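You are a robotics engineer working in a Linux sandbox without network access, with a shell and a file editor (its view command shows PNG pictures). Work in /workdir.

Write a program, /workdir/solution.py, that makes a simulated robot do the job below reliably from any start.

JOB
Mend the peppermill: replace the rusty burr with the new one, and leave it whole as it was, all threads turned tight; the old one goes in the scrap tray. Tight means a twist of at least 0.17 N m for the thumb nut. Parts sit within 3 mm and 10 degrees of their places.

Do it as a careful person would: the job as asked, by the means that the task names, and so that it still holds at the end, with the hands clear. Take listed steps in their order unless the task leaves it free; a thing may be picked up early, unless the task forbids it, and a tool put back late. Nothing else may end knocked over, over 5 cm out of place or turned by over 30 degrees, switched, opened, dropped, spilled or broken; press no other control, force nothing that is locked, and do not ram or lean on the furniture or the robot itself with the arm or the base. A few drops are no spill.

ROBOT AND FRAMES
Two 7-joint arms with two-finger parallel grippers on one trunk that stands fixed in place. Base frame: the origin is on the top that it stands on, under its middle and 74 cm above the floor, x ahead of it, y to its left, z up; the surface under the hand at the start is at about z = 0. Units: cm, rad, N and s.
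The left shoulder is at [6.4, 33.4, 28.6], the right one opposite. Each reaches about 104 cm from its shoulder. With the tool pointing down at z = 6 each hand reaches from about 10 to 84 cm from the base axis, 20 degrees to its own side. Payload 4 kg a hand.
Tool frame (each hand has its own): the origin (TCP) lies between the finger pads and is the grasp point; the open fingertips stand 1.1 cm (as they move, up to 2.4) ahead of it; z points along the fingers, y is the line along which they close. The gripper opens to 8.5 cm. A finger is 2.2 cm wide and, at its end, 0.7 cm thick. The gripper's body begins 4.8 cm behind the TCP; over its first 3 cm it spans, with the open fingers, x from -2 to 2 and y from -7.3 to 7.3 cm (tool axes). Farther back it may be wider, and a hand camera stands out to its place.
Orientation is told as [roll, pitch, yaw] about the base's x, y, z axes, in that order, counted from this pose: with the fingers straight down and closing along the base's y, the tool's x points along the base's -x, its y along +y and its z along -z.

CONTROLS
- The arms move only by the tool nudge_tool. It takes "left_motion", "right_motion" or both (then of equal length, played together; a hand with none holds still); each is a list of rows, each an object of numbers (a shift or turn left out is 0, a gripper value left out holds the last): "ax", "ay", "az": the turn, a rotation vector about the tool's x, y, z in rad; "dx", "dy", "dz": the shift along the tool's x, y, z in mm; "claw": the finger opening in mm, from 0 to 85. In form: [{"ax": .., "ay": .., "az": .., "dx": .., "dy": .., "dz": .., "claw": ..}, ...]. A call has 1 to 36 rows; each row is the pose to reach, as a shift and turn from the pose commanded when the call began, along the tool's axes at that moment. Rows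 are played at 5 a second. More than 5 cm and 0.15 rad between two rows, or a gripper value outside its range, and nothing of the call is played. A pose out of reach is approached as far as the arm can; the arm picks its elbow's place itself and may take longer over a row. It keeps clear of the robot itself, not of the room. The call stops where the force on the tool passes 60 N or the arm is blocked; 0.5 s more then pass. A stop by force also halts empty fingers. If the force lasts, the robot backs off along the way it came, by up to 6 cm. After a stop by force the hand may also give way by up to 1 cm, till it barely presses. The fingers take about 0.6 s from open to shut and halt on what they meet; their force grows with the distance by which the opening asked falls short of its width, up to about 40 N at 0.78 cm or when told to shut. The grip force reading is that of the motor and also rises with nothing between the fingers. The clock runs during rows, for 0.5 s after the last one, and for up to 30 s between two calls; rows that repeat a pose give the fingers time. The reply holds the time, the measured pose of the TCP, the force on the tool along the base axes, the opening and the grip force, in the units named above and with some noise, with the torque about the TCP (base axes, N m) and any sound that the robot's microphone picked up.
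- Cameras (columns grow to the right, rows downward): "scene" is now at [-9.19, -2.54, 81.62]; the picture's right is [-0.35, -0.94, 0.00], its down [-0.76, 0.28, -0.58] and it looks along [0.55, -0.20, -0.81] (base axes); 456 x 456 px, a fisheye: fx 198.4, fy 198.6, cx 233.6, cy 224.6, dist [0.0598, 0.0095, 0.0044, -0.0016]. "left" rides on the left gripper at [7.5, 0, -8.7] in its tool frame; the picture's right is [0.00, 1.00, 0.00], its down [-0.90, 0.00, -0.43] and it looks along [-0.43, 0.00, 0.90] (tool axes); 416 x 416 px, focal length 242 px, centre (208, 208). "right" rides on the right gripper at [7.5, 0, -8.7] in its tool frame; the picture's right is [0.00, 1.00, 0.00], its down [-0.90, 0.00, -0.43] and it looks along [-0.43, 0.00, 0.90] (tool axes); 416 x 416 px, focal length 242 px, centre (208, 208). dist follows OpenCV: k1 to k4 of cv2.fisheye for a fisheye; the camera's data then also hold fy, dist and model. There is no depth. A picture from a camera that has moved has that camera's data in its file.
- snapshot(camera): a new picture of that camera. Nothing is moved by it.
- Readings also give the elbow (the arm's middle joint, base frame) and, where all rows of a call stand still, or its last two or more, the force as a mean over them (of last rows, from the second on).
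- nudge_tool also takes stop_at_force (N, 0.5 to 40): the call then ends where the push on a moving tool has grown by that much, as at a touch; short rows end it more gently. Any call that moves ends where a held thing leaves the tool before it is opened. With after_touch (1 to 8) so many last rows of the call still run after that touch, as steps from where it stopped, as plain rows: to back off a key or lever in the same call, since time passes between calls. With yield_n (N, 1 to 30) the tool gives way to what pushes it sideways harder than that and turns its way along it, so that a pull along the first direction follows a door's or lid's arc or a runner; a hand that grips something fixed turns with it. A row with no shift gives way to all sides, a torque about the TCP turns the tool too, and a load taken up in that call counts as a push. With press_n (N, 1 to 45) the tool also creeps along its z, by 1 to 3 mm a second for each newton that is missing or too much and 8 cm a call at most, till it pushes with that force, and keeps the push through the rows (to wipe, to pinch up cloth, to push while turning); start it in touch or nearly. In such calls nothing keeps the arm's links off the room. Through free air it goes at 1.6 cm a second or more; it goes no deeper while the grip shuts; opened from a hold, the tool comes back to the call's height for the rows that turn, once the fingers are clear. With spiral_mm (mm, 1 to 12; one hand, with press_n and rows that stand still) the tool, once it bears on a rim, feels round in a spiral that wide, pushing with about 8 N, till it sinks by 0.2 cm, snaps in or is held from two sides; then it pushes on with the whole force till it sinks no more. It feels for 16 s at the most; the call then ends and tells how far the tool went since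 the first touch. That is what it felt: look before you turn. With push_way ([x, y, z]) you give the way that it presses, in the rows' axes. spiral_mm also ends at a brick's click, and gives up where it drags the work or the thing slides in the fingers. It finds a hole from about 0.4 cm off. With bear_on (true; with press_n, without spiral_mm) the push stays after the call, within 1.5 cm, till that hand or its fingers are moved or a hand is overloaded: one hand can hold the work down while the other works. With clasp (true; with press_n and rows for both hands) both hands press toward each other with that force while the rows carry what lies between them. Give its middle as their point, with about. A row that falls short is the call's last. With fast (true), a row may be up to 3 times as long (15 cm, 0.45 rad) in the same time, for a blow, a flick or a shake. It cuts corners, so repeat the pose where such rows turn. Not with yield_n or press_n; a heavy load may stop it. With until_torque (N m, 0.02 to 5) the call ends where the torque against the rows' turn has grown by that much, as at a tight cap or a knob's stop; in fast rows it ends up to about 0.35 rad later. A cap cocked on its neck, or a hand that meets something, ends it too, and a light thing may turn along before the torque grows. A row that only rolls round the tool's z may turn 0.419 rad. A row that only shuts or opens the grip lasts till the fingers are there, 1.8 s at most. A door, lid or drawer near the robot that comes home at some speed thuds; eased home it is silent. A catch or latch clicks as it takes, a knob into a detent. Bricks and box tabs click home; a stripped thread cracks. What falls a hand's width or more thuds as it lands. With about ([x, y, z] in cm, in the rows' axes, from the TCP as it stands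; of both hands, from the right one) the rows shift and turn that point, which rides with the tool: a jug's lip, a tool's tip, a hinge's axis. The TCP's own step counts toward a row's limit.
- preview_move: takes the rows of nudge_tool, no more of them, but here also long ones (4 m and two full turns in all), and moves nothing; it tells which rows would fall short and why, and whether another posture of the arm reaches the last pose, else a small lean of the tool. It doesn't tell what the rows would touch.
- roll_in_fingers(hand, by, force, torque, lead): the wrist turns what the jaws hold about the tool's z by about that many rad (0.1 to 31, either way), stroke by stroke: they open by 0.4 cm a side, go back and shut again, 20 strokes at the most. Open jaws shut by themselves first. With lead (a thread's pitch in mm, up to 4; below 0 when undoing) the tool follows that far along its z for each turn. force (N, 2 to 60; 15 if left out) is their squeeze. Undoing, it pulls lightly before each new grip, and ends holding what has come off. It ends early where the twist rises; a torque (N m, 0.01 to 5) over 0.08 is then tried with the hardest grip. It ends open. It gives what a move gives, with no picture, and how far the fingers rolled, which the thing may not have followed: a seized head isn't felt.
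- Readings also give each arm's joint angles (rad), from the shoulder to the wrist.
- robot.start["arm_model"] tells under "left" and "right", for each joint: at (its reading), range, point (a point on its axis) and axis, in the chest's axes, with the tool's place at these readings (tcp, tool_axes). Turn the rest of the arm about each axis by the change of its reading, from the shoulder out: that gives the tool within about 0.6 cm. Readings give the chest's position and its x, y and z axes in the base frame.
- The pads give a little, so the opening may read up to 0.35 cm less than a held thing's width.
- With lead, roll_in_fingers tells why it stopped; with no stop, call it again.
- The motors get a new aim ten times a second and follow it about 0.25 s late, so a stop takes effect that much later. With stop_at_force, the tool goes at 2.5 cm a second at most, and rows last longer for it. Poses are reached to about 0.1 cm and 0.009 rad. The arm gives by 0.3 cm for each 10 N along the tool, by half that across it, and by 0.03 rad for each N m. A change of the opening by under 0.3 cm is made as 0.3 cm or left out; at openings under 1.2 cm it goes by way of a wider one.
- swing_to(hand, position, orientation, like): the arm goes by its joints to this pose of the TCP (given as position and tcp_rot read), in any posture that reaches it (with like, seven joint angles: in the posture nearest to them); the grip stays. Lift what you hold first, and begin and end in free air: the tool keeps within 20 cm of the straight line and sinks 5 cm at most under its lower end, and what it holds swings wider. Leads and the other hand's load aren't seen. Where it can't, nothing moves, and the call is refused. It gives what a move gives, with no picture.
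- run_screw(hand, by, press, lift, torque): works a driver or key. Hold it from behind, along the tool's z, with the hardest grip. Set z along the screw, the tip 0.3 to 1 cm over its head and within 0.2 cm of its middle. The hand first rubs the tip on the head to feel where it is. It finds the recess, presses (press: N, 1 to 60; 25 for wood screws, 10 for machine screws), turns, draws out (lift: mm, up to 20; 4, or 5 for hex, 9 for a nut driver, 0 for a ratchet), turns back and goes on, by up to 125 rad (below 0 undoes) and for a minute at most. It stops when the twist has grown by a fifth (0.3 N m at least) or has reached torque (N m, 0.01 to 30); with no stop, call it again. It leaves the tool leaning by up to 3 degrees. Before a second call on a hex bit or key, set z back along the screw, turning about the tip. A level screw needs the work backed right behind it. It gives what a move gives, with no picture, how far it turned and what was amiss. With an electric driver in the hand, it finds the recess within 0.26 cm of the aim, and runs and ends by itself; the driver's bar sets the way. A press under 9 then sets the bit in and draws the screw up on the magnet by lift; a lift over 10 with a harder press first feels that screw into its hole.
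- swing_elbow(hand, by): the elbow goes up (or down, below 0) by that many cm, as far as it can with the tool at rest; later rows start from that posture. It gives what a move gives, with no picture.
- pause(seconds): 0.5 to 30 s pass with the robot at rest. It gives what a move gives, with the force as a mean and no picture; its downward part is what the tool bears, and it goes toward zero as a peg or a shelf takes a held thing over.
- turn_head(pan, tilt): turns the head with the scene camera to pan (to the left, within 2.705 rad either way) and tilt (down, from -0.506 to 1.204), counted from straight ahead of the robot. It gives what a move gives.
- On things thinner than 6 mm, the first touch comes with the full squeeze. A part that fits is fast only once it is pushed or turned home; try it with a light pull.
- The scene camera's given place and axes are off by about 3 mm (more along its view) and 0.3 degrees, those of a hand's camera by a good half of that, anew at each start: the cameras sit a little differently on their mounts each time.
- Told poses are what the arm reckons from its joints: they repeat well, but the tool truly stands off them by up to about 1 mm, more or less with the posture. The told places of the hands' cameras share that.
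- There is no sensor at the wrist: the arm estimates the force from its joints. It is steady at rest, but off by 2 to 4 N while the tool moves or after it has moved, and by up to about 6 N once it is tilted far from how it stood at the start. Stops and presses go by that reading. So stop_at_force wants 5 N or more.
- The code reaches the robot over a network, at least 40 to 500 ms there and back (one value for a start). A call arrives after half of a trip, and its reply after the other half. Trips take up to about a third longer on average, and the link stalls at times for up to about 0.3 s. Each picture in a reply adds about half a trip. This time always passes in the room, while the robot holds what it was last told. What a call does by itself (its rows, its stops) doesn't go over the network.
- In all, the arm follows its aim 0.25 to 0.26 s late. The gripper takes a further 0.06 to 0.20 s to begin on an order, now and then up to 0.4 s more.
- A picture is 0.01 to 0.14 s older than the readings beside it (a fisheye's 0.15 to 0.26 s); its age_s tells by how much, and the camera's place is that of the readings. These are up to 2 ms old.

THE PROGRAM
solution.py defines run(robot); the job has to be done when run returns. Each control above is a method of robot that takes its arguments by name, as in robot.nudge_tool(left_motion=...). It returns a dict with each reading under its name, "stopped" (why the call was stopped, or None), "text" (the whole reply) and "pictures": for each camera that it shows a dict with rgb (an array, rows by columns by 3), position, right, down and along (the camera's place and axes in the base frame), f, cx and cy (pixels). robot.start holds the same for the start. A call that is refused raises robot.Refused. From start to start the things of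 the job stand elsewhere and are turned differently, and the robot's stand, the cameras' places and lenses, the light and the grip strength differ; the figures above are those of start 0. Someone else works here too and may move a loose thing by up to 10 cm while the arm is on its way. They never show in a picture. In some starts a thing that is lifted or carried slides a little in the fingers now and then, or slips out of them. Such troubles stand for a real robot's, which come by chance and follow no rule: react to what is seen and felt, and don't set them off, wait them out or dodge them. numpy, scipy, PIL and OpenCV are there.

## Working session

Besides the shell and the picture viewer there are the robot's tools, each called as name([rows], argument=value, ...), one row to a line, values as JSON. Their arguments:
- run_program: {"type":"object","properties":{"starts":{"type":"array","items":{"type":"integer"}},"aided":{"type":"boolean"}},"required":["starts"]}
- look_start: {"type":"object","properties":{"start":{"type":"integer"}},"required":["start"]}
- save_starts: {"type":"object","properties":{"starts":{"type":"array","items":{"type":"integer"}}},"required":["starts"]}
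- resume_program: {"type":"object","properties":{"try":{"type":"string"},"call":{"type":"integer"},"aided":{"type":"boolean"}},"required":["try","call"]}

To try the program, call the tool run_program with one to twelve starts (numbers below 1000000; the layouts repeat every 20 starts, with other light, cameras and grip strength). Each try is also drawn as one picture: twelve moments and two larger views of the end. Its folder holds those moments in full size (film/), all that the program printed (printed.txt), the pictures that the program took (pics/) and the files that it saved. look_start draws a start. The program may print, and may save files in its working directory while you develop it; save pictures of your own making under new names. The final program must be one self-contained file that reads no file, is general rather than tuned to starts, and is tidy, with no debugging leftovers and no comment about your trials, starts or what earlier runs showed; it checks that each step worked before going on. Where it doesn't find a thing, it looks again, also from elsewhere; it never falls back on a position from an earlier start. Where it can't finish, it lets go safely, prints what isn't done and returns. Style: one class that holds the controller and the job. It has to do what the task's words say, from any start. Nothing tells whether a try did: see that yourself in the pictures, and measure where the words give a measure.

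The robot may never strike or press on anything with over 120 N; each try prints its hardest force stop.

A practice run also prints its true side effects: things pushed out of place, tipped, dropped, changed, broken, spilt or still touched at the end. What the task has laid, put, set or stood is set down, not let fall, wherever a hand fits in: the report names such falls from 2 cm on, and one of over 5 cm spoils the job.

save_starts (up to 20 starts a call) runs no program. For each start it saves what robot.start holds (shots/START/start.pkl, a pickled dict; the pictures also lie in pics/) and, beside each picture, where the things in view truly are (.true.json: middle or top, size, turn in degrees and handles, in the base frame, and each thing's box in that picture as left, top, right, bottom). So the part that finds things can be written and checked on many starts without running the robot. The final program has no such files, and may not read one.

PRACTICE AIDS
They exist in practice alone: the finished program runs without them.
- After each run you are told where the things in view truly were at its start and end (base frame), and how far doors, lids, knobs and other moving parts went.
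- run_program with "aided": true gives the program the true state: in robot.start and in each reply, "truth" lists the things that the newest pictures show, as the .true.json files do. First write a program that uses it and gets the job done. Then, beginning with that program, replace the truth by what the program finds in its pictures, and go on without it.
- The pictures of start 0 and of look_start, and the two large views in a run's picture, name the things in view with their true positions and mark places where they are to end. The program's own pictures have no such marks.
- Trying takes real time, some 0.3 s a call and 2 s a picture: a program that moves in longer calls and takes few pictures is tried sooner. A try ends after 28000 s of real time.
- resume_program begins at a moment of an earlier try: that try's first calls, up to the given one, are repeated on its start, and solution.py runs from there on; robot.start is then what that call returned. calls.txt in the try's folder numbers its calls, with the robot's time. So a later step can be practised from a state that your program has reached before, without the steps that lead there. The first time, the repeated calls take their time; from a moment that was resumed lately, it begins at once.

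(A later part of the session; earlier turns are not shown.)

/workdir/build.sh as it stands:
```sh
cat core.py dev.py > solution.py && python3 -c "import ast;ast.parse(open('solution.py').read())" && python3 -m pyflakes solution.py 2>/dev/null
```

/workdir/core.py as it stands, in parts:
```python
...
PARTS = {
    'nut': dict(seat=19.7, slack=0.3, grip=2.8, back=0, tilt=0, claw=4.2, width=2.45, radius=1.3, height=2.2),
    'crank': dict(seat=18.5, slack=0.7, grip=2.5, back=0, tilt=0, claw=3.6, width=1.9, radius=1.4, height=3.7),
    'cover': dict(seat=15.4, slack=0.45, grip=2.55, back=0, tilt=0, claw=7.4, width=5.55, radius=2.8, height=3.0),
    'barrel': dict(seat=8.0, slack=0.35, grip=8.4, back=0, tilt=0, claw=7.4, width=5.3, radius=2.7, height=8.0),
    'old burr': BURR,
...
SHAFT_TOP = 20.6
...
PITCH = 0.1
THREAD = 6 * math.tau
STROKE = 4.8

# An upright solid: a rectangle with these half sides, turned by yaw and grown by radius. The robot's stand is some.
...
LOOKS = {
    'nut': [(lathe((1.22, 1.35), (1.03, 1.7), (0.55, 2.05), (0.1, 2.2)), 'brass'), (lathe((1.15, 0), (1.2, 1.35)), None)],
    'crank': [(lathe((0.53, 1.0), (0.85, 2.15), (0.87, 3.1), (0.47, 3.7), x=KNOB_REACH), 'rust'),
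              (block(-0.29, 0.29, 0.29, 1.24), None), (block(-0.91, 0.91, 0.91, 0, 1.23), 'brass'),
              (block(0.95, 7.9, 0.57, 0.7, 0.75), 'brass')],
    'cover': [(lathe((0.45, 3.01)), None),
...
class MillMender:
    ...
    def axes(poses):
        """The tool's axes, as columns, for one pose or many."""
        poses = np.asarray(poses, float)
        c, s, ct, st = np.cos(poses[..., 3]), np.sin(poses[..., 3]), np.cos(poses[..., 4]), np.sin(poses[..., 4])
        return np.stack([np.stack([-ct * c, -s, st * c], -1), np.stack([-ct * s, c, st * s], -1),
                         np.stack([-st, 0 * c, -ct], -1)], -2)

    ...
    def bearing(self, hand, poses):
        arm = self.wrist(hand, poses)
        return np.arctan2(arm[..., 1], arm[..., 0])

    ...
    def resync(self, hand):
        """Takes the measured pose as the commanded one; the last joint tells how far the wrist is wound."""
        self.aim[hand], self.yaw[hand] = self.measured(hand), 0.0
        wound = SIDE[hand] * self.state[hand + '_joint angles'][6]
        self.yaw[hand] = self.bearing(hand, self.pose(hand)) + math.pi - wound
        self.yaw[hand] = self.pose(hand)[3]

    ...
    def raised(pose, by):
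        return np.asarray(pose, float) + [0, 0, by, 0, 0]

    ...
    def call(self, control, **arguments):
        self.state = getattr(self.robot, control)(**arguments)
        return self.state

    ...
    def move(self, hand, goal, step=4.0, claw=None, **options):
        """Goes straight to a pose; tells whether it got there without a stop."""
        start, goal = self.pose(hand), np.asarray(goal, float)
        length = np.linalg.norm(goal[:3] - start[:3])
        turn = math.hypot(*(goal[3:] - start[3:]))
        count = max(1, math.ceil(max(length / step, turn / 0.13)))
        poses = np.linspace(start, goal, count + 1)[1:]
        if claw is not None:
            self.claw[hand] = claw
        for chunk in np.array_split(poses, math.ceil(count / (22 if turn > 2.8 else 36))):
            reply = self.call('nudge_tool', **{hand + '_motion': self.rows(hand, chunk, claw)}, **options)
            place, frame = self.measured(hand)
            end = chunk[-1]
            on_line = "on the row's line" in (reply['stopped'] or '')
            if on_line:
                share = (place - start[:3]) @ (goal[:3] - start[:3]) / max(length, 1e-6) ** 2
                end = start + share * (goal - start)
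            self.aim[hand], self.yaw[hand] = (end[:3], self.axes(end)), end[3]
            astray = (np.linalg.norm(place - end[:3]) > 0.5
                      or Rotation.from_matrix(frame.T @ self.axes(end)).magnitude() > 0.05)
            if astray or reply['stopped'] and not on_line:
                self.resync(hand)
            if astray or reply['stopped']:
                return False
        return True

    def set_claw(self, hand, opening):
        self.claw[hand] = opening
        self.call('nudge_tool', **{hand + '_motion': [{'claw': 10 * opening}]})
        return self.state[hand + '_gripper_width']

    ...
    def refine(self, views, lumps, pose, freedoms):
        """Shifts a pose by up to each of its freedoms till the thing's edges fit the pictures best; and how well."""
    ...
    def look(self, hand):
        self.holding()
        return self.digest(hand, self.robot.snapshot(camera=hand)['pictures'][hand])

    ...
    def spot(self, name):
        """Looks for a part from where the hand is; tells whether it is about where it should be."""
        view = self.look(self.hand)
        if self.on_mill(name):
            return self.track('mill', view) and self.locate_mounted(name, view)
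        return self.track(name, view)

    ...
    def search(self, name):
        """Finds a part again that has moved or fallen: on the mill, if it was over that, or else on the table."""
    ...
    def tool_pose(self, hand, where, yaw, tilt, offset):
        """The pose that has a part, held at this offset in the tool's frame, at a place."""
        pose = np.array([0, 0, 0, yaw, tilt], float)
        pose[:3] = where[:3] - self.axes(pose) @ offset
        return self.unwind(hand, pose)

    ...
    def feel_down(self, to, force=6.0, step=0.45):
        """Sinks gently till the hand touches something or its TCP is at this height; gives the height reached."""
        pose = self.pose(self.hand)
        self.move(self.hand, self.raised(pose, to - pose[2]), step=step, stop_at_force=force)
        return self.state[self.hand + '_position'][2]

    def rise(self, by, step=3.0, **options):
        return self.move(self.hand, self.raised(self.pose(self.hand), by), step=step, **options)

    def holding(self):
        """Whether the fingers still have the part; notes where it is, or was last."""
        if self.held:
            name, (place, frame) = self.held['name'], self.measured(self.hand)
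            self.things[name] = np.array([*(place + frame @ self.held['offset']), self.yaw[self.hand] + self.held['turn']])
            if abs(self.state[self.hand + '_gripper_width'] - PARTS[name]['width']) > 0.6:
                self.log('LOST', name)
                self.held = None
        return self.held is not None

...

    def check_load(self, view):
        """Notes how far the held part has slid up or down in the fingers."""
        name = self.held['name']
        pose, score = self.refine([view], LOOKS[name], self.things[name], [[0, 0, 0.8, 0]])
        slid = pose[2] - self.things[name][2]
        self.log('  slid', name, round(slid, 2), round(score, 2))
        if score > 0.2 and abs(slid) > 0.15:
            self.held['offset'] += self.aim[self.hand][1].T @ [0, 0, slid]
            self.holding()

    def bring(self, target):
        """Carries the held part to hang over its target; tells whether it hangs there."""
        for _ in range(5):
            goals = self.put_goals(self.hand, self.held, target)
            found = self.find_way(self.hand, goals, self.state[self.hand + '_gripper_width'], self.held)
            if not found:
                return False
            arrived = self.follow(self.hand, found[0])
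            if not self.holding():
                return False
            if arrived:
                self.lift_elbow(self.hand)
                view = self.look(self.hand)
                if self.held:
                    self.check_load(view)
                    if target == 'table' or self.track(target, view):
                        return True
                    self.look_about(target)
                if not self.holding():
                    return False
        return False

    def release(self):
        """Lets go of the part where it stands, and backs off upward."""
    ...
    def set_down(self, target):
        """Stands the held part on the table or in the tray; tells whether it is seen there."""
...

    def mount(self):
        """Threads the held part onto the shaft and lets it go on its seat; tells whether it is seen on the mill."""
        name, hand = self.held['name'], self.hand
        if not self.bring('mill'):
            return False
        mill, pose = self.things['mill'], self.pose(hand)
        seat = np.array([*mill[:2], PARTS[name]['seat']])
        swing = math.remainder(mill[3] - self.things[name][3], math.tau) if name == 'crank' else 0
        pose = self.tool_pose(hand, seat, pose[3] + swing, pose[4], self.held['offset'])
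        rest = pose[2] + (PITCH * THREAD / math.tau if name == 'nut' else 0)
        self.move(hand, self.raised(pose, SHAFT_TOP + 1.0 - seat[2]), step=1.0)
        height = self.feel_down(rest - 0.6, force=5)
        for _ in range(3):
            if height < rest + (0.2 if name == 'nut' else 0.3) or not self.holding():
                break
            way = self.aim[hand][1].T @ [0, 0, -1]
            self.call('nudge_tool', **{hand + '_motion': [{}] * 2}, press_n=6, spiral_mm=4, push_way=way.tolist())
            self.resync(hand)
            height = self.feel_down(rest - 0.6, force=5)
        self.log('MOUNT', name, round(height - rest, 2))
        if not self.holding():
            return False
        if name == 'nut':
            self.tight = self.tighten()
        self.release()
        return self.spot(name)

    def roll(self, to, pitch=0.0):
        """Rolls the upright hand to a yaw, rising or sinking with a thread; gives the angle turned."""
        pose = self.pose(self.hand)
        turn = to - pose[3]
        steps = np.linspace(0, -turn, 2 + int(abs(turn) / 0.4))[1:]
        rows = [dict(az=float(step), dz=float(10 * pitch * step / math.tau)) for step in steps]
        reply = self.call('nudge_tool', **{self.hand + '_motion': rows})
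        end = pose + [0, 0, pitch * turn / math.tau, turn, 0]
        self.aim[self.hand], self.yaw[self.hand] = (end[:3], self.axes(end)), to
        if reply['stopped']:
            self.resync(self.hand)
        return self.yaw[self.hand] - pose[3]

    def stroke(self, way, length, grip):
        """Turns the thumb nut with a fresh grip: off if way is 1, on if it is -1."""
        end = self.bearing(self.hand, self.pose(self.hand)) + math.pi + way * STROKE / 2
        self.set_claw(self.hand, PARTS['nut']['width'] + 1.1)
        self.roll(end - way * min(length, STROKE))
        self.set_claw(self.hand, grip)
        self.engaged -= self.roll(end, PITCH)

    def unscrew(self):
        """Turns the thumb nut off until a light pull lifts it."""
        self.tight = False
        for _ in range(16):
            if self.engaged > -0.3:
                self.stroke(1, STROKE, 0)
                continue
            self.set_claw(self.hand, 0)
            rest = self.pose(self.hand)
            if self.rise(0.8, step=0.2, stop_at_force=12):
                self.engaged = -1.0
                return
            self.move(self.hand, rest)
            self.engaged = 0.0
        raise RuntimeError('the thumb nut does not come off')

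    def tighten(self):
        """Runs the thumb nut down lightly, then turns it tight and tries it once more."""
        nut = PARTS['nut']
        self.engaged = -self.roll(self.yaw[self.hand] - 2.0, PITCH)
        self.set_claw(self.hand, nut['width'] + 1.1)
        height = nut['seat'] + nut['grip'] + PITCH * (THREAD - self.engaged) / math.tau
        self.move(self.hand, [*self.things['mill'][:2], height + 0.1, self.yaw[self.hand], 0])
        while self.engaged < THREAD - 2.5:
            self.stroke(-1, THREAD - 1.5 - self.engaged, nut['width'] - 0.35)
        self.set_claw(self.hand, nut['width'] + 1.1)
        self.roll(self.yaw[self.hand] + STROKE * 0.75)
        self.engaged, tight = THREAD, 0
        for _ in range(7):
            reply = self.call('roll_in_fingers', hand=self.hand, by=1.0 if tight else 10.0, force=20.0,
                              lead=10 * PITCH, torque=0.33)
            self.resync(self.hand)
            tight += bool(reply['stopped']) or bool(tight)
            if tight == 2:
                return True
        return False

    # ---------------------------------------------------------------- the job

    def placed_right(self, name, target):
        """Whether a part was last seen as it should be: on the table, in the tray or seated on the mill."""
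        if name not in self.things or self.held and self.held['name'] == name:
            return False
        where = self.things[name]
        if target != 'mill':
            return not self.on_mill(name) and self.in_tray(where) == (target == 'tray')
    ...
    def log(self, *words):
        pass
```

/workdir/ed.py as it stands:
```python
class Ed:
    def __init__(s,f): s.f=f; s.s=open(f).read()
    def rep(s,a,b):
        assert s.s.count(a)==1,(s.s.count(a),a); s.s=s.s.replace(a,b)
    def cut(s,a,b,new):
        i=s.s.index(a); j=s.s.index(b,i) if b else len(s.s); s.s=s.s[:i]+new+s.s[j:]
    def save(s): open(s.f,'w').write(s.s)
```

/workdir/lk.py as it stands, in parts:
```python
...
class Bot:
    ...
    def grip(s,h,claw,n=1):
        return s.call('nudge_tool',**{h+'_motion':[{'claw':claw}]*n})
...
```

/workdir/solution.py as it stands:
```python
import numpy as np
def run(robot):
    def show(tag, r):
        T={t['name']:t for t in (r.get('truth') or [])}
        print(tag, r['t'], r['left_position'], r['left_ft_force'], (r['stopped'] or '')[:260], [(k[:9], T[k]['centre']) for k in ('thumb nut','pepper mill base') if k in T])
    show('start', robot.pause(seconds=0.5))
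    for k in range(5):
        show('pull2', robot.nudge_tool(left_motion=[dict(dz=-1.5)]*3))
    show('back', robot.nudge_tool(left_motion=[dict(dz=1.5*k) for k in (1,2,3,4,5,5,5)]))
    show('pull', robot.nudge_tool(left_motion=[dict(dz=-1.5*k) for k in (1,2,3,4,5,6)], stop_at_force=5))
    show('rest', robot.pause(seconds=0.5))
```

```bash
cd /workdir && cat > e1.py <<'EOF'
from ed import Ed
e=Ed('core.py')
e.rep("""            return False
        self.rise(SHAFT_TOP + 2.5 - self.things[name][2] if mounted else 4, step=1.0)
""","""            return False
        c, s = math.cos(grip[3]), math.sin(grip[3])
        self.check_load(self.look(hand), [[0.8 * c, 0.8 * s, 0, 0], [-0.3 * s, 0.3 * c, 0, 0]])
        self.rise(SHAFT_TOP + 2.5 - self.things[name][2] if mounted else 4, step=1.0)
""")
e.cut("    def check_load(self, view):","    def bring(",'''    def check_load(self, view, freedoms, least=0.0):
        """Notes how the held part truly lies in the fingers, if it is off along these freedoms by the least that counts."""
        name = self.held['name']
        pose, score = self.refine([view], LOOKS[name], self.things[name], freedoms)
        shift = (pose - self.things[name])[:3]
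        self.log('  load', name, np.round(self.aim[self.hand][1].T @ shift, 2), round(score, 2))
        if score > 0.25 and np.linalg.norm(shift) > least:
            self.held['offset'] += self.aim[self.hand][1].T @ shift
            self.holding()

''')
e.rep("self.check_load(view)\n","self.check_load(view, [[0, 0, 0.8, 0]], least=0.2)\n")
e.cut("    def mount(self):","    def roll(",'''    def mount(self):
        """Threads the held part onto the shaft and lets it go on its seat; tells whether it is seen on the mill."""
        name, hand = self.held['name'], self.hand
        if not self.bring('mill'):
            return False
        mill, pose = self.things['mill'], self.pose(hand)
        seat = np.array([*mill[:2], PARTS[name]['seat']])
        swing = math.remainder(mill[3] - self.things[name][3], math.tau) if name == 'crank' else 0
        pose = self.tool_pose(hand, seat, pose[3] + swing, pose[4], self.held['offset'])
        rest = pose[2] + (PITCH * THREAD / math.tau if name == 'nut' else 0)
        self.move(hand, self.raised(pose, SHAFT_TOP + 1.0 - seat[2]), step=1.0)
        for attempt in range(4):
            if attempt:
                way = self.aim[hand][1].T @ [0, 0, -1]
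                self.call('nudge_tool', **{hand + '_motion': [{}] * 2}, press_n=6, spiral_mm=4, push_way=way.tolist())
                self.resync(hand)
            short = self.feel_down(rest - 0.7, force=5) - rest
            self.log('MOUNT', name, round(short, 2))
            if not self.holding():
                return False
            if short < 0.3 and (name != 'nut' or self.catch_thread()):
                break
        else:
            # A part that hangs on the shaft is safe to let go, and the picture tells whether it is home.
            if name == 'nut' or short > 0.9:
                self.rise(SHAFT_TOP + 2.5 - self.things[name][2], step=1.0)
                return False
        if name == 'nut':
            self.tight = self.tighten()
        self.release()
        return self.spot(name)

''')
e.cut("    def stroke(","    # ---------------------------------------------------------------- the job",'''    def stroke(self, way, length, grip):
        """Turns the thumb nut with a fresh grip: off if way is 1, on if it is -1. Tells whether the fingers met it."""
        width = PARTS['nut']['width']
        end = self.bearing(self.hand, self.pose(self.hand)) + math.pi + way * STROKE / 2
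        self.set_claw(self.hand, width + 1.1)
        self.roll(end - way * min(length, STROKE))
        if self.set_claw(self.hand, grip) < (grip + width) / 2 - 0.05:
            return False
        self.engaged -= self.roll(end, PITCH)
        return True

    def comes_free(self):
        """Tries the gripped thumb nut with a light pull, and sets it back if it holds."""
        rest = self.pose(self.hand)
        if self.rise(0.9, step=0.15, stop_at_force=7):
            return True
        self.move(self.hand, rest)
        return False

    def unscrew(self):
        """Turns the thumb nut off until a light pull lifts it."""
        self.tight = False
        for _ in range(18):
            if self.engaged > -0.3:
                if not self.stroke(1, STROKE, 0):
                    return
                continue
            self.set_claw(self.hand, 0)
            if self.comes_free():
                return
            self.engaged = 0.0
        raise RuntimeError('the thumb nut does not come off')

    def catch_thread(self):
        """Turns the held thumb nut a little way on; tells whether its thread has caught."""
        start = self.pose(self.hand)
        turned = start + [0, 0, -PITCH * FIRST_TURN / math.tau, -FIRST_TURN, 0]
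        turned[:3] += (self.axes(start) - self.axes(turned)) @ self.held['offset']
        self.move(self.hand, turned)
        if self.comes_free():
            self.move(self.hand, self.raised(start, 0.9))
            self.feel_down(start[2] - 0.6, force=5)
            return False
        self.engaged = FIRST_TURN
        return True

    def tighten(self):
        """Runs the thumb nut down lightly, then turns it tight and tries it once more."""
        nut = PARTS['nut']
        self.set_claw(self.hand, nut['width'] + 1.1)
        height = nut['seat'] + nut['grip'] + PITCH * (THREAD - self.engaged) / math.tau
        self.move(self.hand, [*self.things['mill'][:2], height + 0.1, self.yaw[self.hand], 0])
        while self.engaged < THREAD - 2.5:
            if not self.stroke(-1, THREAD - 1.5 - self.engaged, nut['width'] - 0.4):
                return False
        self.set_claw(self.hand, nut['width'] + 1.1)
        self.roll(self.yaw[self.hand] + STROKE * 0.75)
        self.engaged, tight = THREAD, 0
        for _ in range(7):
            reply = self.call('roll_in_fingers', hand=self.hand, by=1.0 if tight else 10.0, force=20.0,
                              lead=10 * PITCH, torque=0.33)
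            self.resync(self.hand)
            tight += bool(reply['stopped']) or bool(tight)
            if tight == 2:
                return True
        return False

''')
e.rep("STROKE = 4.8\n","FIRST_TURN = 2.0\nSTROKE = 4.8\n")
e.rep("""            if self.held:
                raise RuntimeError(f'there is no way to bring the {name} to the {target}')
            self.search(name)
""","""            if self.held and self.set_down('table'):
                continue
            if self.held:
                raise RuntimeError(f'there is no way to put the {name} down')
            self.search(name)
""")
e.save()
EOF
python3 e1.py; sh build.sh; grep -h 'roll_ ' runs/024*/log.txt | sed -e 's/ q \[[^]]*\] e \[[^]]*\]//' -e 's/  */ /g' -e 's/.*w [0-9.]* //' | cut -c1-330 | head -24
```

```text
the twist at the wrist rose to the torque asked for fingers rolled: 4.084 strokes: 3 [in hand [0.03, 0.03, -0.31] tilt 0]
the twist at the wrist rose to the torque asked for fingers rolled: 0.017 strokes: 2 [in hand [0.04, 0.03, -0.3] tilt 0]
the twist at the wrist rose to the torque asked for fingers rolled: 3.665 strokes: 3 [in hand [-0.12, 0.06, 0.19] tilt 0]
the twist at the wrist rose to the torque asked for fingers rolled: 0.017 strokes: 2 [in hand [-0.14, 0.05, 0.19] tilt 0]
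the twist at the wrist rose to the torque asked for fingers rolled: 4.067 strokes: 3 [in hand [-0.0, -0.05, 0.08] tilt 0]
the twist at the wrist rose to the torque asked for fingers rolled: 0.035 strokes: 2 [in hand [0.02, -0.04, 0.08] tilt 0]
the twist at the wrist rose to the torque asked for fingers rolled: 3.665 strokes: 3 [in hand [-0.12, 0.02, 0.1] tilt 0]
the twist at the wrist rose to the torque asked for fingers rolled: 0.035 strokes: 2 [in hand [-0.1, 0.02, 0.1] tilt 0]
the twist at the wrist rose to the torque asked for fingers rolled: 2.862 strokes: 3 [in hand [-0.01, -0.07, 0.06] tilt 0]
the twist at the wrist rose to the torque asked for fingers rolled: 0.017 strokes: 2 [in hand [-0.0, -0.08, 0.08] tilt 0]
the twist at the wrist rose to the torque asked for fingers rolled: 2.862 strokes: 3 [in hand [-0.02, 0.02, 0.14] tilt 0]
the twist at the wrist rose to the torque asked for fingers rolled: 0.017 strokes: 2 [in hand [-0.02, 0.02, 0.14] tilt 0]
fingers rolled: 10.001 strokes: 4 [in hand [2.04, 14.51, 19.35] tilt 0]
fingers rolled: 10.001 strokes: 4 [in hand [9.71, 11.16, 19.38] tilt 0]
the grip shut on nothing fingers rolled: 1.379 strokes: 2 [in hand [-13.11, -6.45, 19.75] tilt 0]
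the jaws are shut, and hold nothing fingers rolled: 0.0 strokes: 0 [in hand [-13.13, -6.46, 19.75] tilt 0]
fingers rolled: 10.001 strokes: 4 [in hand [-8.39, 3.82, 19.83] tilt 86]
fingers rolled: 10.001 strokes: 4 [in hand [-4.79, 7.84, 19.84] tilt 86]
fingers rolled: 10.001 strokes: 4 [in hand [0.26, 9.24, 19.79] tilt 86]
it turns too hard, or the strokes slip, at about 0.13 N m fingers rolled: 9.425 strokes: 6 [in hand [-2.49, -9.19, 19.73] tilt 86]
fingers rolled: 0.995 strokes: 1 [in hand [-9.18, -3.0, 19.7] tilt 86]
the twist at the wrist rose to the torque asked for fingers rolled: 3.857 strokes: 4 [in hand [-0.08, 0.01, 0.08] tilt 0]
the twist at the wrist rose to the torque asked for fingers rolled: 0.017 strokes: 2 [in hand [-0.09, 0.0, 0.08] tilt 0]
```

```bash
cd /workdir && cat > e1.py <<'EOF'
from ed import Ed
e=Ed('core.py')
e.rep("""            tight += bool(reply['stopped']) or bool(tight)
            if tight == 2:
                return True
        return False
""","""            why = reply['stopped'] or ''
            tight = tight + 1 if 'torque asked' in why else 0
            if tight == 2 or 'nothing' in why:
                break
        return tight == 2
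""")
e.save()
EOF
python3 e1.py; sh build.sh
```

```text
(no output)
```

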